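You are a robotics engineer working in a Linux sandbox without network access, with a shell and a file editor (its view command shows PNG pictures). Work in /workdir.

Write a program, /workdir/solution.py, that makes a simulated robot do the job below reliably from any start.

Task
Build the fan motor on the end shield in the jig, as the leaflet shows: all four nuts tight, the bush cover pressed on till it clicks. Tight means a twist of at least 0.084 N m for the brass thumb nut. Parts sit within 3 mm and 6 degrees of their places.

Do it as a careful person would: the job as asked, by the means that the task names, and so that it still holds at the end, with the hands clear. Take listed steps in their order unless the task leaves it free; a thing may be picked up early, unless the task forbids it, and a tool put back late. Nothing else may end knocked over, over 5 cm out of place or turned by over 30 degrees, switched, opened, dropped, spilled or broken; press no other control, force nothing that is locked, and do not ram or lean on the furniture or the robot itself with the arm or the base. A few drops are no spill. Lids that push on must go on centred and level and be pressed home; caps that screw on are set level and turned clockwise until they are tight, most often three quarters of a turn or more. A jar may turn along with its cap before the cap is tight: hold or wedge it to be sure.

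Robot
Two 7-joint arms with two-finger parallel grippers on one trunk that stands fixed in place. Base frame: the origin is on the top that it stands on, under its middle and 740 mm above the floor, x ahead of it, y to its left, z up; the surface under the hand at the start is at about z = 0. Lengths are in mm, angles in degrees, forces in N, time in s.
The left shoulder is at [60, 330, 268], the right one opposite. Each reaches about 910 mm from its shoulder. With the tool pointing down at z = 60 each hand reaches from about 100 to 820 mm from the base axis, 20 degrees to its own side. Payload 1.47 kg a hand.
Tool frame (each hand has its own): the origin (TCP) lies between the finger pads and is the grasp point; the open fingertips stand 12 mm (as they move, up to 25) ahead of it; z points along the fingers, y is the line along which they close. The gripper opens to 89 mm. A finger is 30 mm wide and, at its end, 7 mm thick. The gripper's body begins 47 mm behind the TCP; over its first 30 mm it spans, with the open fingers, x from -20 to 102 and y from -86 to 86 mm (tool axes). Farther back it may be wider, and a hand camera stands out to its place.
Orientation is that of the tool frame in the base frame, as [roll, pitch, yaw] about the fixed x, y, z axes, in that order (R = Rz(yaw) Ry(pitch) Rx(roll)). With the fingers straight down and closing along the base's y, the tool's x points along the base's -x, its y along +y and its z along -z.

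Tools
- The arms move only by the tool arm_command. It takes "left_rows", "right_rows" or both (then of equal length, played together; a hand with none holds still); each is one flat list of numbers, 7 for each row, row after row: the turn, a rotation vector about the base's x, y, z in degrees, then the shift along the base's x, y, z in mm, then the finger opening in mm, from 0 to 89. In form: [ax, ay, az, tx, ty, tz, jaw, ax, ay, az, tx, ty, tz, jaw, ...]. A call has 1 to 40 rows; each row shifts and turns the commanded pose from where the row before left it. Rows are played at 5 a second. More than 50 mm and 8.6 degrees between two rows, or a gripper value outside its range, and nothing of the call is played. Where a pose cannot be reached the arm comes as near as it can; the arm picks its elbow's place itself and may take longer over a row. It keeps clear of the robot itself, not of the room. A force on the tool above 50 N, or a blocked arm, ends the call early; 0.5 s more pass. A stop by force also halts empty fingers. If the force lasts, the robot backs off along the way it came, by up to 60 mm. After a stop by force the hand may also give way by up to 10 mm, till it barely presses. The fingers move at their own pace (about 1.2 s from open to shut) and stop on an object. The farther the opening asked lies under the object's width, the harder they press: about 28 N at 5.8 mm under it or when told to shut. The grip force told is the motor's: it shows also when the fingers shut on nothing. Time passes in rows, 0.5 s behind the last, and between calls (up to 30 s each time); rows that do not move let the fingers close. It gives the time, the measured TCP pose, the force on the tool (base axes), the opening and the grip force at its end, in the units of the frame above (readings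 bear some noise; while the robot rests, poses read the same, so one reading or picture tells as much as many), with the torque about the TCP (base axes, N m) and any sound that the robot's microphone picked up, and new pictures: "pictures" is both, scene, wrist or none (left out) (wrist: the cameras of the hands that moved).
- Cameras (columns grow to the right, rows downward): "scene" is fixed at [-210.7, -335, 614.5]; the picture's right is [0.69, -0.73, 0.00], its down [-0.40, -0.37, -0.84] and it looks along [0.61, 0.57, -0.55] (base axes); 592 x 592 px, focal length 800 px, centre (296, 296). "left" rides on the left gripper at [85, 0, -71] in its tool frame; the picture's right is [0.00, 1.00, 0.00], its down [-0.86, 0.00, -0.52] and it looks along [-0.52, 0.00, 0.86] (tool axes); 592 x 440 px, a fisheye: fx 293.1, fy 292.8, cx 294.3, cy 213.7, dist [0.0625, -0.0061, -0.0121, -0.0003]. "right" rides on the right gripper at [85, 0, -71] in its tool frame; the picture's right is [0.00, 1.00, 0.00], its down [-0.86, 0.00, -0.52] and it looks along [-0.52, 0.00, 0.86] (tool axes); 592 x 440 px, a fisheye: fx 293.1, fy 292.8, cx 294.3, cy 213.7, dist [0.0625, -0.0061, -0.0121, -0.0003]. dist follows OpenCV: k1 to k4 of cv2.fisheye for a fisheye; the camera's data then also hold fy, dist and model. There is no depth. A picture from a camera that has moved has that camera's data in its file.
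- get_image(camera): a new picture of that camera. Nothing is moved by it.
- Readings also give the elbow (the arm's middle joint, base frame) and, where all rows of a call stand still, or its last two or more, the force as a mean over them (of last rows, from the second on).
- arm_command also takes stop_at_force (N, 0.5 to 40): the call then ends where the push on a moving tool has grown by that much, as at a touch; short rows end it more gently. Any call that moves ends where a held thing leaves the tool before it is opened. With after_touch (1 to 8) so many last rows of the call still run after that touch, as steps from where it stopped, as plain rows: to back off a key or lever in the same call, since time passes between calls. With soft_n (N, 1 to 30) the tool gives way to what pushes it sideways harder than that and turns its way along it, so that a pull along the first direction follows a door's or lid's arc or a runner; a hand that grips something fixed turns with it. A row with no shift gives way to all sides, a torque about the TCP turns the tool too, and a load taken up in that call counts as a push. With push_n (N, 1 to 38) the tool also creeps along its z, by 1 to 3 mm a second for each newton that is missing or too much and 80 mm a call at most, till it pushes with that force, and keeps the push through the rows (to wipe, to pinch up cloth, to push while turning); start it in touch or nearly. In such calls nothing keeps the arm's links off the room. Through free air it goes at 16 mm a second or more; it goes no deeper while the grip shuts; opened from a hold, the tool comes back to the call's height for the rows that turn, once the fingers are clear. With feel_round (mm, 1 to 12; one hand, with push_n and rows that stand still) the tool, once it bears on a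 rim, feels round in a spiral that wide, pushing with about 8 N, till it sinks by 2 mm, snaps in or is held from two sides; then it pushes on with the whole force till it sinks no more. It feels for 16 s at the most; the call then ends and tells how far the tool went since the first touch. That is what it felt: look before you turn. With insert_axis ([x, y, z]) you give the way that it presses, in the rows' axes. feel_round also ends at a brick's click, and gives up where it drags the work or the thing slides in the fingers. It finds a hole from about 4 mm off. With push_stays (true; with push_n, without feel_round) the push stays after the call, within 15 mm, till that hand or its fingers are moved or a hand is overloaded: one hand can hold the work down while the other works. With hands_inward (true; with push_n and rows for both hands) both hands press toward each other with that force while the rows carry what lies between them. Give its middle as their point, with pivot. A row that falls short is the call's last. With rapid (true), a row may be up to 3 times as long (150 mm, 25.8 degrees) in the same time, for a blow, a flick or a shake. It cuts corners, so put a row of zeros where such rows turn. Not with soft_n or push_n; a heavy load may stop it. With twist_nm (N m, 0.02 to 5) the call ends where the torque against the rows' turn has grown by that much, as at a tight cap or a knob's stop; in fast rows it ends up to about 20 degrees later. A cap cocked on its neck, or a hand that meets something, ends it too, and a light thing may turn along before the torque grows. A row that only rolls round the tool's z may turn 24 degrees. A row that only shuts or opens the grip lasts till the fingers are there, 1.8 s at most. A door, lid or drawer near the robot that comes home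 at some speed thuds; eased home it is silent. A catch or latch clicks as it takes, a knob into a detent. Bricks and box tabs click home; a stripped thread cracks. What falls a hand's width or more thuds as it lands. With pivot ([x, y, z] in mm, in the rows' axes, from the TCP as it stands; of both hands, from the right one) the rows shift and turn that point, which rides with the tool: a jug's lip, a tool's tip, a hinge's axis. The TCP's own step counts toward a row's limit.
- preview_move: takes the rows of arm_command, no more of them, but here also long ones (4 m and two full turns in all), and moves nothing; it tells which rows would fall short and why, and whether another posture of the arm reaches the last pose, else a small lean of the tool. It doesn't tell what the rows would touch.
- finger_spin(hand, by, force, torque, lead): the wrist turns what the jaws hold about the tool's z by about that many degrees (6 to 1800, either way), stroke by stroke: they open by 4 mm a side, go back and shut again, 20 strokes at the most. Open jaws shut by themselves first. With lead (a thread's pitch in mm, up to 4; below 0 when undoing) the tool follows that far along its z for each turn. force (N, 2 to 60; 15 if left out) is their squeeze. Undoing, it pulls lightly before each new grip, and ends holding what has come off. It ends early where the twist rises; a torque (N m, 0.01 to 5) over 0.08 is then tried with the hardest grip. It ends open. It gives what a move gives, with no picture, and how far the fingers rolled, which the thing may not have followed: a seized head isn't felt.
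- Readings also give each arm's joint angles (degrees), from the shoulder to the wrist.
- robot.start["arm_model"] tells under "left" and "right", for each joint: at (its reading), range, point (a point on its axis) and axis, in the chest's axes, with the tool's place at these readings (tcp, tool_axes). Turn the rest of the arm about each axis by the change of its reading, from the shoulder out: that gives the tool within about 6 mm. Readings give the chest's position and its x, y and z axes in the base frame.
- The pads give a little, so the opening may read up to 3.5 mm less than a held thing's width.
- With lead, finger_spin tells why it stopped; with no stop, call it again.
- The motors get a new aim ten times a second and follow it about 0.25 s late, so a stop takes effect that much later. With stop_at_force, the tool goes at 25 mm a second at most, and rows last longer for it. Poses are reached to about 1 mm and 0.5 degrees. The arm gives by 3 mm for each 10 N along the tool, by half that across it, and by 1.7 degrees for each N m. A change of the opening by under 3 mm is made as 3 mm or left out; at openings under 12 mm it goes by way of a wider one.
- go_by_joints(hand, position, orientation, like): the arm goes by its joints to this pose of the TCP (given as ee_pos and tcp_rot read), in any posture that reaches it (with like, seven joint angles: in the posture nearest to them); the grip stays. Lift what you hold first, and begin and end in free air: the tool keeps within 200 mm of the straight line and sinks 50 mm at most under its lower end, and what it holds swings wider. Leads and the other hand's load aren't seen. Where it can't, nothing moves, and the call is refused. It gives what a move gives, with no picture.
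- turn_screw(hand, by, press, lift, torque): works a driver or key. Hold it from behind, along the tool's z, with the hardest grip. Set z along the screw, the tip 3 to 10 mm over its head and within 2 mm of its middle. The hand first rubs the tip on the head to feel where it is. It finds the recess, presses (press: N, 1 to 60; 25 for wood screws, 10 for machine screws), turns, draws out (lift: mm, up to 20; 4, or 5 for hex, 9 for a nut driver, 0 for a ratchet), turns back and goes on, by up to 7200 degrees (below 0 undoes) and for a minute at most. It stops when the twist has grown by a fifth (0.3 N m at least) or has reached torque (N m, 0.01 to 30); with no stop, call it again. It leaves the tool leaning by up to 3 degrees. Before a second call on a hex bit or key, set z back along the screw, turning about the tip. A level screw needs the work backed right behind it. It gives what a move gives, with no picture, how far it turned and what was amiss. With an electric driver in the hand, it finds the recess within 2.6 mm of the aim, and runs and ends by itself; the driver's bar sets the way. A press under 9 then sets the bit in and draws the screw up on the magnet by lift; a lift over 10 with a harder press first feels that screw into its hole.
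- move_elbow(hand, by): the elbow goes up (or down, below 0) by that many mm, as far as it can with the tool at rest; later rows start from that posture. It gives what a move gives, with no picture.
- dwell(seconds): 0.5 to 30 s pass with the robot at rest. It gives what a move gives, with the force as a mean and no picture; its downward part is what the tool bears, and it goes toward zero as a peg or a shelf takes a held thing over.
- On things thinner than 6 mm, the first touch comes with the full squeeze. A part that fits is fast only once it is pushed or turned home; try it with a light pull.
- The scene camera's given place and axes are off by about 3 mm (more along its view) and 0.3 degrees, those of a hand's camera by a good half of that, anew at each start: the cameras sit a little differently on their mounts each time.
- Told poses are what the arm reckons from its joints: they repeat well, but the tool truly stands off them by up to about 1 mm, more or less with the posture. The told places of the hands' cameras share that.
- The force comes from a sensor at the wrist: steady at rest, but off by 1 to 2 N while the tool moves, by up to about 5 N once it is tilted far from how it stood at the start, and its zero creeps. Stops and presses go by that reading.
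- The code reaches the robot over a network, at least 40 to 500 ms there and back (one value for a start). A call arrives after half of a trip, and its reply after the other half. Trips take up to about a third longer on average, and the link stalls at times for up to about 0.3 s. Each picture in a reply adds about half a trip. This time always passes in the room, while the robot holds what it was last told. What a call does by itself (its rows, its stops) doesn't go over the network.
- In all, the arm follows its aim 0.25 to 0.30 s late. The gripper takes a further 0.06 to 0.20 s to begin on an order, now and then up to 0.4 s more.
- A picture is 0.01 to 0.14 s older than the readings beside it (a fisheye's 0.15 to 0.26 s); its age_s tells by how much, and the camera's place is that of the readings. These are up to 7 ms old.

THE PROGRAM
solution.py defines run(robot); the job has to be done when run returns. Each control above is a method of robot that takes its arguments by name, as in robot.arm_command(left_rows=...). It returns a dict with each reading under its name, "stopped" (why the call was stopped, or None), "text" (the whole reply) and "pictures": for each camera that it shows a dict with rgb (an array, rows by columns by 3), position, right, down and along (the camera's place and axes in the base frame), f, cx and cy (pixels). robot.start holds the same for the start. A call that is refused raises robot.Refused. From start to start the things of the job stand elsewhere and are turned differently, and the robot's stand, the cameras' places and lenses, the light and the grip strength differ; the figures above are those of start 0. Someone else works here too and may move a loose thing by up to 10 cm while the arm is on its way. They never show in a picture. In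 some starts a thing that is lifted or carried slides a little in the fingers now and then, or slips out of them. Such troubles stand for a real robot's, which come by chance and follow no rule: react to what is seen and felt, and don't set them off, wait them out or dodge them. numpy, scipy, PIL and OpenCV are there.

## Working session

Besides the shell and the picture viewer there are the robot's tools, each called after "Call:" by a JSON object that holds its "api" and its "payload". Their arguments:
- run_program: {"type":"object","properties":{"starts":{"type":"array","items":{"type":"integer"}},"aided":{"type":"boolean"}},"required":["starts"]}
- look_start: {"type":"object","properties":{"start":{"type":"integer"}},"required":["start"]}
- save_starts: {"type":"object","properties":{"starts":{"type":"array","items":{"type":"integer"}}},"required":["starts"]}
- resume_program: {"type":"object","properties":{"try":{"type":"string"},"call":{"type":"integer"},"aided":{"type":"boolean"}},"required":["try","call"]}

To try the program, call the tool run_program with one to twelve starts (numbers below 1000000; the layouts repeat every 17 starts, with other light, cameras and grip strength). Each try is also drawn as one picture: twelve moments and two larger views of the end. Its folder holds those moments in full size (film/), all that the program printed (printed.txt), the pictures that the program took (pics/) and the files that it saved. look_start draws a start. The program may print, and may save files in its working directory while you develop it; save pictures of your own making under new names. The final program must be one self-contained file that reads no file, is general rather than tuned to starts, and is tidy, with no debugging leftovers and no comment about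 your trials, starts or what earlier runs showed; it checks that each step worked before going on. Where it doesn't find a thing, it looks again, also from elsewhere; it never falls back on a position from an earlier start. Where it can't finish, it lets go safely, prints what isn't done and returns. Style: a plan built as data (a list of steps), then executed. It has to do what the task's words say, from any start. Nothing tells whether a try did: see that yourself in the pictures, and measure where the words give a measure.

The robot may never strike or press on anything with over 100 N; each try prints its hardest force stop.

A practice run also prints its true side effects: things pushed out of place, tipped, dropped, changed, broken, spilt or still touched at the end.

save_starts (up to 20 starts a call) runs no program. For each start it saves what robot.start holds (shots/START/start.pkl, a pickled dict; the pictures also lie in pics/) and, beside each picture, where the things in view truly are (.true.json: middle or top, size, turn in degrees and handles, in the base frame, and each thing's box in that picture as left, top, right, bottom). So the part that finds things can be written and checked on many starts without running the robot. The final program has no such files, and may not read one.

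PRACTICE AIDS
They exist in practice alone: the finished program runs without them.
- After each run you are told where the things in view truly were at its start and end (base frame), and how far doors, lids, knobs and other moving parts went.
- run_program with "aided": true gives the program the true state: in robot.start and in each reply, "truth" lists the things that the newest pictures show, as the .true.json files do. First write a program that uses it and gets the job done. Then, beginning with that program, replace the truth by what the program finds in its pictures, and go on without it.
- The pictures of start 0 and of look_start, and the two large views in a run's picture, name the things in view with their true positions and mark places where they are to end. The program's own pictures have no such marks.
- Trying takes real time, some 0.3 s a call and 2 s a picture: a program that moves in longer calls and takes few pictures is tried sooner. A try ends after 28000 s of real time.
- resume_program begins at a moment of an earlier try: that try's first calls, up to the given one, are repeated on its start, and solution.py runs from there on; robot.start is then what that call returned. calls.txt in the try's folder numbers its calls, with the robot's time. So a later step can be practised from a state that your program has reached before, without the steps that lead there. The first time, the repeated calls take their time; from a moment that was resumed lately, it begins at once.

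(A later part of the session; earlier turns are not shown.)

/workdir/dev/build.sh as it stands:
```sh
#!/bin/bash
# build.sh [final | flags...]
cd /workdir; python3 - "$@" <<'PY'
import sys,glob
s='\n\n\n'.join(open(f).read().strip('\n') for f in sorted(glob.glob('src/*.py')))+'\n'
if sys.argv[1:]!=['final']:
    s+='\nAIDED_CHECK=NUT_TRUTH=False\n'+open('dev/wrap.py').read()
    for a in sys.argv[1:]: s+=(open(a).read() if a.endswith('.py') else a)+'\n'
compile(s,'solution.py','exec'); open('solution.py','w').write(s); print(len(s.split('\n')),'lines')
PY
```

Call:
{"api": "run_program", "payload": {"starts": [17,18,19,20,21,22,23,24,26,27,29,32], "aided": true}}

```text
start 17: the program ran to its end; ended at 533 s after 262 calls; force stops 0; side effects: none; picture: runs/026_start17/film.png
truly, at the start (base frame, mm): bronze bush middle [481.0, 313.0, 7.0], turned 42.0 degrees; felt oil ring middle [420.0, 539.0, 23.0], turned -90.0 degrees; bronze bush middle [218.0, 439.0, 7.0], turned -13.0 degrees; felt oil ring middle [420.0, 484.0, 23.0], turned -90.0 degrees; wound stator middle [295.0, 611.0, 21.0], turned -144.0 degrees; cage rotor middle [201.0, 354.0, 50.0], turned -20.0 degrees; blue spacer middle [472.0, 206.0, 6.0], turned 69.0 degrees; red fibre washer middle [420.0, 429.0, 22.0], turned -90.0 degrees; front end shield middle [356.0, 47.0, 13.0], turned 53.0 degrees; white shaft collar middle [365.0, 139.0, 8.0], turned 116.0 degrees; box capacitor middle [362.0, 429.0, 16.0], turned -116.0 degrees; brass thumb nut middle [435.0, -57.0, 7.0], turned 103.0 degrees; brass thumb nut middle [231.0, -35.0, 7.0], turned 96.0 degrees; brass thumb nut middle [286.0, 140.0, 7.0], turned 2.0 degrees; brass thumb nut middle [83.0, 137.0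, 7.0], turned -33.0 degrees; black bush cover middle [174.0, 169.0, 8.0], turned -139.0 degrees
truly, at the end (base frame, mm): felt oil ring middle [420.0, 539.0, 23.0], turned -90.0 degrees; bronze bush middle [218.0, 439.0, 7.0], turned -13.0 degrees; wound stator middle [300.0, 265.0, 52.0], turned 180.0 degrees; cage rotor middle [301.0, 265.0, 76.0], turned -35.0 degrees; blue spacer middle [301.0, 264.0, 70.0], turned 143.0 degrees; red fibre washer middle [420.0, 429.0, 22.0], turned -90.0 degrees; front end shield middle [356.0, 47.0, 13.0], turned 53.0 degrees; white shaft collar middle [365.0, 139.0, 8.0], turned 116.0 degrees; box capacitor middle [346.0, 265.0, 40.0], turned 90.0 degrees; brass thumb nut middle [435.0, -57.0, 7.0], turned 103.0 degrees; brass thumb nut middle [231.0, -35.0, 7.0], turned 96.0 degrees; brass thumb nut middle [286.0, 140.0, 7.0], turned 2.0 degrees; brass thumb nut middle [83.0, 137.0, 7.0], turned -33.0 degrees; black bush cover middle [174.0, 169.0, 8.0], turned -139.0 degrees; parts bin middle [580.0, -480.0, 63.0], turned -88.0 degrees; rear end shield middle [314.0, 264.0, 58.0], turned -90.0 degrees
Taking it anew: the spacer has slipped.
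Trying again: the spacer has dropped over the motor.
Trying again: the spacer is out of reach.
Trying again: the spacer is out of reach.
Trying again: the spacer is out of reach.
Trying again: the spacer is out of reach.
Trying again: the spacer is out of reach.
Trying again: the spacer is out of reach.
Trying again: the spacer is out of reach.
Stopped the spacer is out of reach

start 18: the program ran to its end; ended at 513 s after 276 calls; force stops 0; side effects: none; picture: runs/026_start18/film.png
truly, at the start (base frame, mm): bronze bush middle [259.0, -176.0, 7.0], turned 9.0 degrees; felt oil ring middle [370.0, 289.0, 23.0], turned -90.0 degrees; bronze bush middle [225.0, -99.0, 7.0], turned 45.0 degrees; felt oil ring middle [370.0, 234.0, 23.0], turned -90.0 degrees; wound stator middle [278.0, 166.0, 21.0], turned -69.0 degrees; cage rotor middle [109.0, 252.0, 50.0], turned -158.0 degrees; blue spacer middle [431.0, 240.0, 6.0], turned -87.0 degrees; red fibre washer middle [370.0, 179.0, 22.0], turned -90.0 degrees; front end shield middle [131.0, 88.0, 13.0], turned 136.0 degrees; white shaft collar middle [398.0, -253.0, 8.0], turned -118.0 degrees; box capacitor middle [385.0, 29.0, 16.0], turned -172.0 degrees; brass thumb nut middle [233.0, -334.0, 7.0], turned 111.0 degrees; brass thumb nut middle [408.0, 91.0, 7.0], turned -76.0 degrees; brass thumb nut middle [315.0, -213.0, 7.0], turned -156.0 degrees; brass thumb nut middle [355.0, 90.0, 7.0], turned -79.0 degrees; black bush cover middle [191.0, -152.0, 8.0], turned -108.0 degrees
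truly, at the end (base frame, mm): bronze bush middle [259.0, -176.0, 7.0], turned 9.0 degrees; felt oil ring middle [370.0, 289.0, 23.0], turned -90.0 degrees; wound stator middle [250.0, 15.0, 52.0], turned -90.0 degrees; cage rotor middle [250.0, 15.0, 76.0], turned -113.0 degrees; blue spacer middle [250.0, 15.0, 70.0], turned 110.0 degrees; red fibre washer middle [370.0, 179.0, 22.0], turned -90.0 degrees; front end shield middle [131.0, 88.0, 13.0], turned 136.0 degrees; white shaft collar middle [398.0, -253.0, 8.0], turned -118.0 degrees; box capacitor middle [296.0, 14.0, 40.0], turned 90.0 degrees; brass thumb nut middle [233.0, -334.0, 7.0], turned 111.0 degrees; brass thumb nut middle [408.0, 91.0, 7.0], turned -76.0 degrees; brass thumb nut middle [315.0, -213.0, 7.0], turned -156.0 degrees; brass thumb nut middle [355.0, 90.0, 7.0], turned -79.0 degrees; black bush cover middle [191.0, -152.0, 8.0], turned -108.0 degrees
Taking it anew: the felt ring has slipped.
Taking it anew: the spacer has slipped.
Trying again: the spacer has dropped over the motor.
Trying again: the spacer is out of reach.
Trying again: the spacer is out of reach.
Trying again: the spacer is out of reach.
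Trying again: the spacer is out of reach.
Trying again: the spacer is out of reach.
Trying again: the spacer is out of reach.
Trying again: the spacer is out of reach.
Stopped the spacer is out of reach

start 19: the program ran to its end; ended at 2350 s after 1174 calls; force stops 0; side effects: none; picture: runs/026_start19/film.png
truly, at the start (base frame, mm): bronze bush middle [322.0, 382.0, 7.0], turned -69.0 degrees; felt oil ring middle [420.0, 339.0, 23.0], turned -90.0 degrees; bronze bush middle [491.0, 391.0, 7.0], turned 141.0 degrees; felt oil ring middle [420.0, 284.0, 23.0], turned -90.0 degrees; wound stator middle [436.0, 69.0, 21.0], turned -165.0 degrees; cage rotor middle [339.0, 226.0, 15.0], turned -179.0 degrees; blue spacer middle [517.0, 350.0, 6.0], turned -153.0 degrees; red fibre washer middle [420.0, 229.0, 22.0], turned -90.0 degrees; front end shield middle [107.0, 8.0, 13.0], turned 52.0 degrees; white shaft collar middle [238.0, -68.0, 8.0], turned 18.0 degrees; box capacitor middle [124.0, -205.0, 16.0], turned 14.0 degrees; brass thumb nut middle [342.0, -97.0, 7.0], turned -132.0 degrees; brass thumb nut middle [279.0, -152.0, 7.0], turned -180.0 degrees; brass thumb nut middle [474.0, -109.0, 7.0], turned 55.0 degrees; brass thumb nut middle [400.0, -132.0, 7.0], turned 98.0 degrees; black bush cover middle [290.0, -235.0, 8.0], turned 8.0 degrees
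truly, at the end (base frame, mm): felt oil ring middle [420.0, 339.0, 23.0], turned -90.0 degrees; bronze bush middle [491.0, 391.0, 7.0], turned 141.0 degrees; wound stator middle [301.0, 65.0, 52.0], turned -90.0 degrees; cage rotor middle [300.0, 64.0, 76.0], turned 86.0 degrees; front end shield middle [301.0, 65.0, 76.0], turned 90.0 degrees; white shaft collar middle [238.0, -68.0, 8.0], turned 18.0 degrees; box capacitor middle [346.0, 64.0, 40.0], turned 90.0 degrees; brass thumb nut middle [323.0, 87.0, 92.0], turned 63.0 degrees; brass thumb nut middle [277.0, 87.0, 92.0], turned -34.0 degrees; brass thumb nut middle [284.0, 57.0, 92.0], turned -18.0 degrees; black bush cover middle [290.0, -235.0, 8.0], turned 8.0 degrees
Taking it anew: the nut has slipped.
Taking it anew: the nut has slipped.
Taking it anew: the nut has slipped.
Taking it anew: the nut has slipped.
Trying again: the nut has dropped over the motor.
Stopped the nut is not to be seen

start 20: the program ran to its end; ended at 649 s after 396 calls; force stops 1, the hardest at 50 N; side effects: none; picture: runs/026_start20/film.png
truly, at the start (base frame, mm): bronze bush middle [418.0, 159.0, 7.0], turned -42.0 degrees; felt oil ring middle [370.0, 489.0, 23.0], turned -97.0 degrees; bronze bush middle [175.0, 231.0, 7.0], turned -97.0 degrees; felt oil ring middle [370.0, 434.0, 23.0], turned -90.0 degrees; wound stator middle [462.0, 530.0, 21.0], turned 55.0 degrees; cage rotor middle [310.0, 473.0, 50.0], turned 69.0 degrees; blue spacer middle [416.0, 230.0, 6.0], turned -9.0 degrees; red fibre washer middle [370.0, 379.0, 22.0], turned -90.0 degrees; front end shield middle [238.0, 379.0, 13.0], turned -115.0 degrees; white shaft collar middle [259.0, 80.0, 8.0], turned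 109.0 degrees; box capacitor middle [253.0, 33.0, 16.0], turned 31.0 degrees; brass thumb nut middle [393.0, 318.0, 7.0], turned -94.0 degrees; brass thumb nut middle [303.0, 86.0, 7.0], turned -172.0 degrees; brass thumb nut middle [102.0, 183.0, 7.0], turned -143.0 degrees; brass thumb nut middle [387.0, 67.0, 7.0], turned -97.0 degrees; black bush cover middle [396.0, -84.0, 8.0], turned 48.0 degrees
truly, at the end (base frame, mm): bronze bush middle [418.0, 159.0, 7.0], turned -42.0 degrees; felt oil ring middle [370.0, 434.0, 23.0], turned -92.0 degrees; wound stator middle [251.0, 214.0, 52.0], turned 0.0 degrees; cage rotor middle [251.0, 214.0, 76.0], turned 47.0 degrees; blue spacer middle [251.0, 214.0, 70.0], turned 75.0 degrees; red fibre washer middle [311.0, 227.0, 30.0], turned -94.0 degrees; front end shield middle [238.0, 379.0, 13.0], turned -115.0 degrees; white shaft collar middle [259.0, 80.0, 8.0], turned 109.0 degrees; box capacitor middle [296.0, 214.0, 40.0], turned 90.0 degrees; brass thumb nut middle [393.0, 318.0, 7.0], turned -94.0 degrees; brass thumb nut middle [303.0, 86.0, 7.0], turned -172.0 degrees; brass thumb nut middle [102.0, 183.0, 7.0], turned -143.0 degrees; brass thumb nut middle [387.0, 67.0, 7.0], turned -97.0 degrees; black bush cover middle [396.0, -84.0, 8.0], turned 48.0 degrees; parts bin middle [530.0, -530.0, 63.0], turned -88.0 degrees
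Trying again: the left arm was stopped: stopped in row 4 (left hand): the force on the tool passed its limit at 50 N (the readings are from after the stop); the commanded pose is now the measured one.
Trying again: the felt ring has slipped.
Taking it anew: the spacer has slipped.
Taking it anew: the spacer has slipped.
Taking it anew: the spacer has slipped.
Taking it anew: the spacer has slipped.
Trying again: the spacer does not go down into its seat.
Taking it anew: the washer has slipped.
Trying again: the washer has dropped over the motor.
Trying again: the washer is out of reach.
Trying again: the washer is out of reach.
Trying again: the washer is out of reach.
Trying again: the washer is out of reach.
Trying again: the washer is out of reach.
Trying again: the washer is out of reach.
Trying again: the washer is out of reach.
Stopped the washer is out of reach

start 21: the program ran to its end; ended at 342 s after 196 calls; force stops 0; side effects: none; picture: runs/026_start21/film.png
truly, at the start (base frame, mm): bronze bush middle [273.0, -5.0, 7.0], turned -133.0 degrees; felt oil ring middle [607.0, 297.0, 23.0], turned -135.0 degrees; bronze bush middle [209.0, 166.0, 7.0], turned -156.0 degrees; felt oil ring middle [568.0, 258.0, 23.0], turned -135.0 degrees; wound stator middle [506.0, 472.0, 21.0], turned 52.0 degrees; cage rotor middle [420.0, 327.0, 16.0], turned 135.0 degrees; blue spacer middle [459.0, 154.0, 6.0], turned -65.0 degrees; red fibre washer middle [530.0, 219.0, 22.0], turned -135.0 degrees; front end shield middle [62.0, 179.0, 13.0], turned 89.0 degrees; white shaft collar middle [242.0, -52.0, 8.0], turned -75.0 degrees; box capacitor middle [198.0, 76.0, 16.0], turned -178.0 degrees; brass thumb nut middle [476.0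, 252.0, 7.0], turned -118.0 degrees; brass thumb nut middle [234.0, 227.0, 7.0], turned -22.0 degrees; brass thumb nut middle [372.0, 299.0, 7.0], turned -13.0 degrees; brass thumb nut middle [168.0, -112.0, 7.0], turned -21.0 degrees; black bush cover middle [416.0, 116.0, 8.0], turned -31.0 degrees
truly, at the end (base frame, mm): bronze bush middle [273.0, -5.0, 7.0], turned -133.0 degrees; felt oil ring middle [607.0, 297.0, 23.0], turned -135.0 degrees; bronze bush middle [328.0, 187.0, 31.0], turned 175.0 degrees; felt oil ring middle [327.0, 187.0, 32.0], turned 175.0 degrees; wound stator middle [341.0, 221.0, 51.0], turned -38.0 degrees; cage rotor middle [420.0, 327.0, 16.0], turned 135.0 degrees; blue spacer middle [459.0, 154.0, 6.0], turned -65.0 degrees; red fibre washer middle [530.0, 219.0, 22.0], turned -135.0 degrees; front end shield middle [62.0, 179.0, 13.0], turned 89.0 degrees; white shaft collar middle [242.0, -52.0, 8.0], turned -75.0 degrees; box capacitor middle [360.0, 154.0, 40.0], turned -136.0 degrees; brass thumb nut middle [476.0, 252.0, 7.0], turned -118.0 degrees; brass thumb nut middle [234.0, 227.0, 7.0], turned -22.0 degrees; brass thumb nut middle [372.0, 299.0, 7.0], turned -13.0 degrees; brass thumb nut middle [168.0, -112.0, 7.0], turned -21.0 degrees; black bush cover middle [416.0, 116.0, 8.0], turned -31.0 degrees
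Taking it anew: the stator has slipped.
Trying again: the stator has dropped over the motor.
Trying again: the seat of the stator is out of reach.
Trying again: the seat of the stator is out of reach.
Trying again: the seat of the stator is out of reach.
Trying again: the seat of the stator is out of reach.
Trying again: the seat of the stator is out of reach.
Trying again: the seat of the stator is out of reach.
Trying again: the seat of the stator is out of reach.
Stopped the seat of the stator is out of reach

start 22: the program ran to its end; ended at 581 s after 396 calls; force stops 0; side effects: none; picture: runs/026_start22/film.png
truly, at the start (base frame, mm): bronze bush middle [197.0, 215.0, 7.0], turned 33.0 degrees; felt oil ring middle [607.0, 297.0, 23.0], turned -135.0 degrees; bronze bush middle [627.0, 440.0, 7.0], turned -36.0 degrees; felt oil ring middle [568.0, 258.0, 23.0], turned -135.0 degrees; wound stator middle [255.0, 329.0, 21.0], turned 17.0 degrees; cage rotor middle [480.0, 141.0, 50.0], turned -92.0 degrees; blue spacer middle [552.0, 489.0, 6.0], turned 67.0 degrees; red fibre washer middle [530.0, 219.0, 22.0], turned -135.0 degrees; front end shield middle [172.0, 68.0, 13.0], turned 59.0 degrees; white shaft collar middle [366.0, 79.0, 8.0], turned 50.0 degrees; box capacitor middle [300.0, -7.0, 16.0], turned -82.0 degrees; brass thumb nut middle [386.0, 269.0, 7.0], turned 110.0 degrees; brass thumb nut middle [120.0, 31.0, 7.0], turned -150.0 degrees; brass thumb nut middle [143.0, -90.0, 7.0], turned 62.0 degrees; brass thumb nut middle [271.0, -64.0, 7.0], turned -167.0 degrees; black bush cover middle [379.0, 20.0, 8.0], turned -9.0 degrees
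truly, at the end (base frame, mm): 
Taking it anew: the bush has slipped.
Taking it anew: the felt ring has slipped.
Trying again: the felt ring has dropped over the motor.
Trying again: the stator does not go down into its seat.
Taking it anew: the rotor has slipped.
Taking it anew: the spacer has slipped.
Trying again: the spacer has dropped over the motor.
Trying again: the spacer is out of reach.
Trying again: the spacer is out of reach.
Trying again: the spacer is out of reach.
Trying again: the spacer is out of reach.
Trying again: the spacer is out of reach.
Trying again: the spacer is out of reach.
Trying again: the spacer is out of reach.
Stopped the spacer is out of reach

start 23: the program ran to its end; ended at 1049 s after 802 calls; force stops 0; side effects: none; picture: runs/026_start23/film.png
truly, at the start (base frame, mm): bronze bush middle [246.0, 181.0, 7.0], turned 135.0 degrees; felt oil ring middle [320.0, 339.0, 23.0], turned -90.0 degrees; bronze bush middle [-37.0, 288.0, 7.0], turned -179.0 degrees; felt oil ring middle [320.0, 284.0, 23.0], turned -90.0 degrees; wound stator middle [287.0, 442.0, 21.0], turned -37.0 degrees; cage rotor middle [-4.0, 102.0, 50.0], turned 7.0 degrees; blue spacer middle [203.0, 186.0, 6.0], turned -71.0 degrees; red fibre washer middle [320.0, 229.0, 22.0], turned -90.0 degrees; front end shield middle [129.0, -58.0, 13.0], turned -83.0 degrees; white shaft collar middle [333.0, -43.0, 8.0], turned 19.0 degrees; box capacitor middle [58.0, 89.0, 16.0], turned 138.0 degrees; brass thumb nut middle [165.0, -322.0, 7.0], turned 144.0 degrees; brass thumb nut middle [287.0, -161.0, 7.0], turned 94.0 degrees; brass thumb nut middle [150.0, 189.0, 7.0], turned 145.0 degrees; brass thumb nut middle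 [245.0, -139.0, 7.0], turned -129.0 degrees; black bush cover middle [398.0, -236.0, 8.0], turned -165.0 degrees
truly, at the end (base frame, mm): felt oil ring middle [320.0, 339.0, 23.0], turned -90.0 degrees; bronze bush middle [-37.0, 288.0, 7.0], turned -179.0 degrees; wound stator middle [201.0, 64.0, 52.0], turned -90.0 degrees; cage rotor middle [201.0, 64.0, 76.0], turned -21.0 degrees; blue spacer middle [200.0, 65.0, 70.0], turned -20.0 degrees; red fibre washer middle [320.0, 229.0, 22.0], turned -90.0 degrees; front end shield middle [129.0, -58.0, 13.0], turned -83.0 degrees; white shaft collar middle [333.0, -43.0, 8.0], turned 19.0 degrees; box capacitor middle [247.0, 65.0, 40.0], turned 90.0 degrees; brass thumb nut middle [165.0, -322.0, 7.0], turned 144.0 degrees; brass thumb nut middle [150.0, 189.0, 7.0], turned 145.0 degrees; black bush cover middle [398.0, -236.0, 8.0], turned -165.0 degrees; parts bin middle [480.0, -680.0, 63.0], turned -88.0 degrees
Taking it anew: the spacer has slipped.
Taking it anew: the spacer has slipped.
Taking it anew: the spacer has slipped.
Trying again: the spacer has dropped over the motor.
Stopped the spacer is not to be seen

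start 24: the program ran to its end; ended at 2414 s after 1526 calls; force stops 0; side effects: none; picture: runs/026_start24/film.png
truly, at the start (base frame, mm): bronze bush middle [246.0, 417.0, 7.0], turned 166.0 degrees; felt oil ring middle [420.0, 439.0, 23.0], turned -90.0 degrees; bronze bush middle [268.0, 9.0, 7.0], turned 23.0 degrees; felt oil ring middle [420.0, 384.0, 23.0], turned -90.0 degrees; wound stator middle [427.0, 62.0, 21.0], turned -81.0 degrees; cage rotor middle [289.0, 375.0, 50.0], turned 83.0 degrees; blue spacer middle [438.0, 536.0, 6.0], turned 16.0 degrees; red fibre washer middle [420.0, 329.0, 22.0], turned -90.0 degrees; front end shield middle [203.0, 264.0, 13.0], turned -100.0 degrees; white shaft collar middle [317.0, -34.0, 8.0], turned 126.0 degrees; box capacitor middle [370.0, -11.0, 16.0], turned -77.0 degrees; brass thumb nut middle [400.0, 203.0, 7.0], turned 30.0 degrees; brass thumb nut middle [199.0, -216.0, 7.0], turned 101.0 degrees; brass thumb nut middle [537.0, -90.0, 7.0], turned -115.0 degrees; brass thumb nut middle [217.0, 37.0, 7.0], turned -149.0 degrees; black bush cover middle [155.0, 189.0, 8.0], turned 25.0 degrees
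truly, at the end (base frame, mm): bronze bush middle [246.0, 417.0, 7.0], turned 166.0 degrees; felt oil ring middle [420.0, 439.0, 23.0], turned -90.0 degrees; wound stator middle [300.0, 165.0, 52.0], turned -90.0 degrees; cage rotor middle [301.0, 165.0, 76.0], turned 66.0 degrees; blue spacer middle [301.0, 166.0, 70.0], turned -3.0 degrees; front end shield middle [300.0, 165.0, 76.0], turned -90.0 degrees; white shaft collar middle [317.0, -34.0, 8.0], turned 126.0 degrees; box capacitor middle [346.0, 164.0, 40.0], turned -90.0 degrees; brass thumb nut middle [277.0, 187.0, 92.0], turned 111.0 degrees; brass thumb nut middle [261.0, 188.0, 37.0], turned 63.0 degrees; brass thumb nut middle [323.0, 187.0, 92.0], turned -55.0 degrees; brass thumb nut middle [277.0, 141.0, 92.0], turned 157.0 degrees; black bush cover middle [155.0, 189.0, 8.0], turned 25.0 degrees
Taking it anew: the nut has slipped.
Trying again: the nut has dropped over the motor.
Taking it anew: the nut has slipped.
Trying again: the nut has dropped over the motor.
Taking it anew: the nut has slipped.
Taking it anew: the nut has slipped.
Trying again: the nut has dropped over the motor.
Taking it anew: the nut has slipped.
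Taking it anew: the nut is not on its stud.
Trying again: the nut has dropped over the motor.
Stopped the nut is not to be seen

start 26: the program ran to its end; ended at 1123 s after 807 calls; force stops 0; side effects: none; picture: runs/026_start26/film.png
truly, at the start (base frame, mm): bronze bush middle [202.0, 56.0, 7.0], turned 166.0 degrees; felt oil ring middle [420.0, 339.0, 23.0], turned -90.0 degrees; bronze bush middle [355.0, 173.0, 7.0], turned -159.0 degrees; felt oil ring middle [421.0, 284.0, 23.0], turned -71.0 degrees; wound stator middle [134.0, 167.0, 21.0], turned 43.0 degrees; cage rotor middle [404.0, 268.0, 15.0], turned 53.0 degrees; blue spacer middle [459.0, 311.0, 6.0], turned 149.0 degrees; red fibre washer middle [420.0, 229.0, 22.0], turned -90.0 degrees; front end shield middle [213.0, -58.0, 13.0], turned -96.0 degrees; white shaft collar middle [455.0, -303.0, 8.0], turned 147.0 degrees; box capacitor middle [439.0, 61.0, 16.0], turned 21.0 degrees; brass thumb nut middle [345.0, -131.0, 7.0], turned -3.0 degrees; brass thumb nut middle [457.0, -45.0, 7.0], turned 23.0 degrees; brass thumb nut middle [411.0, 107.0, 7.0], turned 11.0 degrees; brass thumb nut middle [398.0, -151.0, 7.0], turned -12.0 degrees; black bush cover middle [386.0, -246.0, 8.0], turned -145.0 degrees
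truly, at the end (base frame, mm): bronze bush middle [300.0, 64.0, 31.0], turned -170.0 degrees; felt oil ring middle [420.0, 339.0, 23.0], turned -90.0 degrees; bronze bush middle [355.0, 173.0, 7.0], turned -159.0 degrees; felt oil ring middle [300.0, 64.0, 32.0], turned -165.0 degrees; wound stator middle [299.0, 64.0, 52.0], turned 0.0 degrees; cage rotor middle [550.0, -129.0, 19.0], turned -39.0 degrees; blue spacer middle [459.0, 311.0, 6.0], turned 149.0 degrees; red fibre washer middle [420.0, 229.0, 22.0], turned -90.0 degrees; front end shield middle [213.0, -58.0, 13.0], turned -96.0 degrees; white shaft collar middle [455.0, -303.0, 8.0], turned 147.0 degrees; box capacitor middle [346.0, 64.0, 40.0], turned 90.0 degrees; brass thumb nut middle [345.0, -131.0, 7.0], turned -3.0 degrees; brass thumb nut middle [457.0, -45.0, 7.0], turned 23.0 degrees; brass thumb nut middle [411.0, 107.0, 7.0], turned 11.0 degrees; brass thumb nut middle [398.0, -151.0, 7.0], turned -12.0 degrees; black bush cover middle [386.0, -246.0, 8.0], turned -145.0 degrees
Taking it anew: the stator has slipped.
Stopped the rotor is not to be seen

start 27: the program ran to its end; ended at 2926 s after 1640 calls; force stops 0; side effects: none; picture: runs/026_start27/film.png
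truly, at the start (base frame, mm): bronze bush middle [258.0, 213.0, 7.0], turned 141.0 degrees; felt oil ring middle [370.0, 389.0, 23.0], turned -90.0 degrees; bronze bush middle [425.0, 495.0, 7.0], turned 166.0 degrees; felt oil ring middle [370.0, 334.0, 23.0], turned -90.0 degrees; wound stator middle [302.0, 289.0, 21.0], turned 6.0 degrees; cage rotor middle [406.0, 71.0, 15.0], turned -88.0 degrees; blue spacer middle [156.0, 164.0, 6.0], turned 138.0 degrees; red fibre washer middle [370.0, 279.0, 22.0], turned -90.0 degrees; front end shield middle [194.0, -53.0, 13.0], turned -34.0 degrees; white shaft collar middle [112.0, 151.0, 8.0], turned -64.0 degrees; box capacitor middle [271.0, -23.0, 16.0], turned 17.0 degrees; brass thumb nut middle [314.0, -41.0, 7.0], turned -113.0 degrees; brass thumb nut middle [67.0, 105.0, 7.0], turned -117.0 degrees; brass thumb nut middle [357.0, 120.0, 7.0], turned -170.0 degrees; brass thumb nut middle [433.0, -17.0, 7.0], turned 124.0 degrees; black bush cover middle [384.0, -170.0, 8.0], turned -140.0 degrees
truly, at the end (base frame, mm): wound stator middle [250.0, 114.0, 52.0], turned 0.0 degrees; cage rotor middle [249.0, 114.0, 76.0], turned -43.0 degrees; front end shield middle [249.0, 115.0, 76.0], turned -90.0 degrees; white shaft collar middle [441.0, -550.0, 9.0], turned -106.0 degrees; box capacitor middle [296.0, 114.0, 40.0], turned 89.0 degrees; brass thumb nut middle [273.0, 137.0, 92.0], turned -26.0 degrees; brass thumb nut middle [227.0, 137.0, 92.0], turned -108.0 degrees; brass thumb nut middle [227.0, 91.0, 92.0], turned -126.0 degrees; brass thumb nut middle [273.0, 91.0, 92.0], turned -46.0 degrees; black bush cover middle [249.0, 115.0, 92.0], turned -69.0 degrees
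Trying again: the rotor has slipped.
Trying again: the rotor has slipped.
Taking it anew: the nut has slipped.
Taking it anew: the nut has slipped.
Taking it anew: the nut has slipped.
Trying again: the nut has dropped over the motor.
Trying again: the nut has slipped.
Taking it anew: the nut has slipped.
Trying again: the nut has dropped over the motor.
Taking it anew: the bush has slipped.
Taking it anew: the felt ring has slipped.
Taking it anew: the cover has slipped.
Taking it anew: the collar has slipped.
Trying again: the collar has dropped over the motor.
Stopped the collar is not to be seen

start 29: the program ran to its end; ended at 2394 s after 1145 calls; force stops 0; side effects: none; picture: runs/026_start29/film.png
truly, at the start (base frame, mm): bronze bush middle [190.0, 250.0, 7.0], turned 83.0 degrees; felt oil ring middle [420.0, 339.0, 23.0], turned -90.0 degrees; bronze bush middle [369.0, 177.0, 7.0], turned 144.0 degrees; felt oil ring middle [420.0, 284.0, 23.0], turned -90.0 degrees; wound stator middle [194.0, 388.0, 21.0], turned 149.0 degrees; cage rotor middle [436.0, 63.0, 50.0], turned -82.0 degrees; blue spacer middle [310.0, 409.0, 6.0], turned -161.0 degrees; red fibre washer middle [420.0, 229.0, 22.0], turned -90.0 degrees; front end shield middle [185.0, 79.0, 13.0], turned -63.0 degrees; white shaft collar middle [458.0, -114.0, 8.0], turned 62.0 degrees; box capacitor middle [266.0, 234.0, 16.0], turned 142.0 degrees; brass thumb nut middle [293.0, -55.0, 7.0], turned 27.0 degrees; brass thumb nut middle [416.0, 129.0, 7.0], turned -5.0 degrees; brass thumb nut middle [485.0, -45.0, 7.0], turned -40.0 degrees; brass thumb nut middle [387.0, -201.0, 7.0], turned -165.0 degrees; black bush cover middle [251.0, -114.0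, 8.0], turned 92.0 degrees
truly, at the end (base frame, mm): bronze bush middle [190.0, 250.0, 7.0], turned 83.0 degrees; felt oil ring middle [420.0, 339.0, 23.0], turned -90.0 degrees; wound stator middle [299.0, 63.0, 52.0], turned 90.0 degrees; cage rotor middle [299.0, 64.0, 76.0], turned -144.0 degrees; front end shield middle [299.0, 64.0, 91.0], turned 0.0 degrees; white shaft collar middle [458.0, -114.0, 8.0], turned 62.0 degrees; box capacitor middle [346.0, 63.0, 40.0], turned 90.0 degrees; brass thumb nut middle [138.0, -36.0, 7.0], turned 112.0 degrees; brass thumb nut middle [335.0, 51.0, 59.0], turned -165.0 degrees; brass thumb nut middle [422.0, -134.0, 7.0], turned 167.0 degrees; brass thumb nut middle [338.0, -42.0, 9.0], turned -88.0 degrees; black bush cover middle [251.0, -114.0, 8.0], turned 92.0 degrees
Taking it anew: the front shield has slipped.
Trying again: the front shield has dropped over the motor.
Taking it anew: the nut has slipped.
Taking it anew: the nut has slipped.
Trying again: the nut has slipped.
Taking it anew: the nut has slipped.
Trying again: the nut has slipped.
Trying again: the nut does not go down into its seat.
Trying again: the nut does not go down into its seat.
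Trying again: the nut does not go down into its seat.
Trying again: the nut does not go down into its seat.
Trying again: the nut does not go down into its seat.
Trying again: the nut does not go down into its seat.
Trying again: the nut does not go down into its seat.
Stopped the nut does not go down into its seat

start 32: the program ran to its end; ended at 1516 s after 692 calls; force stops 0; side effects: none; picture: runs/026_start32/film.png
truly, at the start (base frame, mm): bronze bush middle [427.0, 383.0, 7.0], turned 66.0 degrees; felt oil ring middle [370.0, 589.0, 23.0], turned -90.0 degrees; bronze bush middle [157.0, 246.0, 7.0], turned -152.0 degrees; felt oil ring middle [370.0, 534.0, 23.0], turned -90.0 degrees; wound stator middle [28.0, 498.0, 21.0], turned 166.0 degrees; cage rotor middle [106.0, 502.0, 50.0], turned -50.0 degrees; blue spacer middle [403.0, 338.0, 6.0], turned -21.0 degrees; red fibre washer middle [370.0, 479.0, 22.0], turned -90.0 degrees; front end shield middle [181.0, -26.0, 13.0], turned -74.0 degrees; white shaft collar middle [327.0, 135.0, 8.0], turned 162.0 degrees; box capacitor middle [383.0, 77.0, 16.0], turned 141.0 degrees; brass thumb nut middle [162.0, 153.0, 7.0], turned 173.0 degrees; brass thumb nut middle [422.0, 2.0, 7.0], turned -46.0 degrees; brass thumb nut middle [221.0, 440.0, 7.0], turned -19.0 degrees; brass thumb nut middle [288.0, -29.0, 7.0], turned 63.0 degrees; black bush cover middle [270.0, 165.0, 8.0], turned 66.0 degrees
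truly, at the end (base frame, mm): felt oil ring middle [370.0, 589.0, 23.0], turned -90.0 degrees; bronze bush middle [240.0, 115.0, 7.0], turned -157.0 degrees; wound stator middle [250.0, 315.0, 52.0], turned 0.0 degrees; cage rotor middle [251.0, 315.0, 76.0], turned -117.0 degrees; blue spacer middle [251.0, 315.0, 70.0], turned -75.0 degrees; red fibre washer middle [252.0, 315.0, 78.0], turned -93.0 degrees; front end shield middle [159.0, 338.0, 13.0], turned -172.0 degrees; white shaft collar middle [327.0, 135.0, 8.0], turned 162.0 degrees; box capacitor middle [296.0, 315.0, 40.0], turned 91.0 degrees; brass thumb nut middle [227.0, 291.0, 92.0], turned 36.0 degrees; brass thumb nut middle [227.0, 337.0, 92.0], turned -159.0 degrees; brass thumb nut middle [184.0, 302.0, 10.0], turned -145.0 degrees; brass thumb nut middle [273.0, 337.0, 92.0], turned -90.0 degrees; black bush cover middle [270.0, 165.0, 8.0], turned 66.0 degrees; parts bin middle [530.0, -430.0, 63.0], turned -88.0 degrees; rear end shield middle [264.0, 314.0, 58.0], turned -90.0 degrees
Taking it anew: the front shield has slipped.
Taking it anew: the nut has slipped.
Trying again: the nut has dropped over the motor.
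Taking it anew: the nut has slipped.
Taking it anew: the nut has slipped.
Trying again: the nut is out of reach.
Trying again: the nut is out of reach.
Trying again: the nut is out of reach.
Trying again: the nut is out of reach.
Trying again: the nut is out of reach.
Trying again: the nut is out of reach.
Trying again: the nut is out of reach.
Trying again: the nut is out of reach.
Stopped the nut is out of reach
```

```bash
cd /workdir; dev/build.sh final; for d in runs/026_start*; do echo "== $d"; grep -E "^ DROP|^ RETAKE|^ LANDED|NOT LOST|STOPPED" $d/log.txt | sed 's/ RETAKE/   R/; s/ LANDED/      L/' | cut -c1-110 | tr '\n' ';' | sed 's/; DROP/\n DROP/g; s/  */ /g'; echo; done
```

```text
1597 lines
== runs/026_start17
 DROP 5 spacer C [ 2.3 -0.2 150.9]; R False 32.8; L spacer C [ 2. -0.3 70. ] tilt 1 yaw 143.0 z [64.0, 76.0] JIG;STOPPED the spacer is out of reach;
== runs/026_start18
 R True 24.8
 DROP 5 spacer C [ -0.4 0.6 150.3]; R False 32.0; L spacer C [ 0.2 0.3 70. ] tilt 0 yaw 110.0 z [64.0, 76.0] JIG;STOPPED the spacer is out of reach;
== runs/026_start19
 DROP 8 nut C [-22.8 -22.6 153.4]; R True 12.8
 DROP 9 nut D [ 23. 23.1 107.5]; R True 12.8
 DROP 10 nut A [-21.7 7.3 153.2]; R True 12.8; R False 30.1;STOPPED the nut is not to be seen;
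== runs/026_start20
 DROP 5 spacer C [ 1. -0. 150.9]; R True 13.9; R True 14.3; R True 14.3; R True 14.3
 DROP 6 washer E [ 44.3 10. 146.6]; R False 38.8; L washer E [60.4 13.4 30. ] tilt 68 yaw -94.0 z [18.0, 42.0] JIG;STOPPED the washer is out of reach;
== runs/026_start21
 DROP 3 stator E [-35.1 28.9 135.1]; R False 75.5; L stator E [-15. 33.2 51. ] tilt 12 yaw -38.0 z [25.0, 78.0] JIG;STOPPED the seat of the stator is out of reach;
== runs/026_start22
 DROP 1 bush C [ 0.5 0.1 121.3]; R True 15.8
 DROP 2 felt ring E [ 24.2 -38.7 117.9]; R False 44.6
 DROP 3 stator B [-23.1 -0. 135.1];NOT LOST?
 DROP 4 rotor D [ 0.4 0.3 125.5]; R True 7.9
 DROP 5 spacer B [ -4.5 -0.4 150.9]; R False 32.8;STOPPED the spacer is out of reach;
== runs/026_start23
 DROP 5 spacer D [ 0.8 0.6 136.4]; R True 14.0; R True 14.0; R False 32.4;STOPPED the spacer is not to be seen;
== runs/026_start24
 R False 30.8
 DROP 8 nut A [-23.3 -39.5 154. ]; R False 30.8; L nut A [173.8 10.9 7. ] tilt 90 yaw 108.0 z [0.0, 13.0] bench
 DROP 9 nut A [ 6.6 22.8 153.4]; R True 11.5; R False 31.2
 DROP 10 nut A [-39.6 22.7 153.7]; R True 12.8; R False 30.8;STOPPED the nut is not to be seen;
== runs/026_start26
 DROP 3 stator C [ -0.2 0.2 135.3]; R True 58.0;STOPPED the rotor is not to be seen;
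== runs/026_start27
 DROP 8 nut C [-23.1 -22.4 153. ]; R True 12.8
 DROP 9 nut C [ 22.6 23.1 153.3]; R True 12.8
 DROP 10 nut B [-28.1 22.6 153.4]; R False 30.7; L nut B [-167.4 21.5 7. ] tilt 90 yaw -89.0 z [-1.0, 14.0] bench
 DROP 11 nut B [ 23. -26. 152.9]; R False 30.7; L nut B [ 21.1 -85.8 9. ] tilt 0 yaw -96.0 z [0.0, 17.0] bench
 DROP 12 bush C [ -2.6 -1.4 151.1]; R True 15.9
 DROP 13 felt ring D [ 0.3 0.1 104.5]; R True 24.4
 DROP 14 cover D [ -0.9 0.1 122.3]; R True 33.9
 DROP 15 collar B [ -0.9 -1.6 152.2]; R False 36.0; L collar B [ 194.2 -663. 9. ] tilt 90 yaw -106.0 z [-3.0, 22.0] bench;STOPPED the collar is not to be seen;
== runs/026_start29
 DROP 7 front shield A [ 0.5 -39.5 158.5]; R False 75.6; L front shield A [ 13.7 -117.4 16. ] tilt 163 yaw 12.0 z [-5.0, 36.0] bench
 DROP 8 nut C [-23. -23.2 154. ]; R True 10.5
 DROP 9 nut E [ 29.4 -21.7 153.5]; R True 10.5
 DROP 10 nut E [ 20.7 15.9 152.4]; R True 10.5
 DROP 11 nut D [ 23.7 -23.1 108.9];NOT LOST?; L nut D [-161.2 -100.9 7. ] tilt 90 yaw 112.0 z [-2.0, 15.0] bench; L nut D [ 36.6 -12.6 59. ] tilt 169 yaw -164.0 z [49.0, 69.0] JIG;STOPPED the nut does not go down into its seat;
== runs/026_start32
 DROP 7 front shield A [-39.1 -0. 157.5]; R True 55.9
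 DROP 8 nut E [-67.8 -22.1 153.4]; R False 30.7; L nut E [-65.8 -12.2 10. ] tilt 55 yaw -145.0 z [-2.0, 22.0] bench
 DROP 9 nut C [ 23.7 23. 153.1]; R True 12.7
 DROP 10 nut C [-23. 23.1 153.3]; R True 12.5;STOPPED the nut is out of reach;
```

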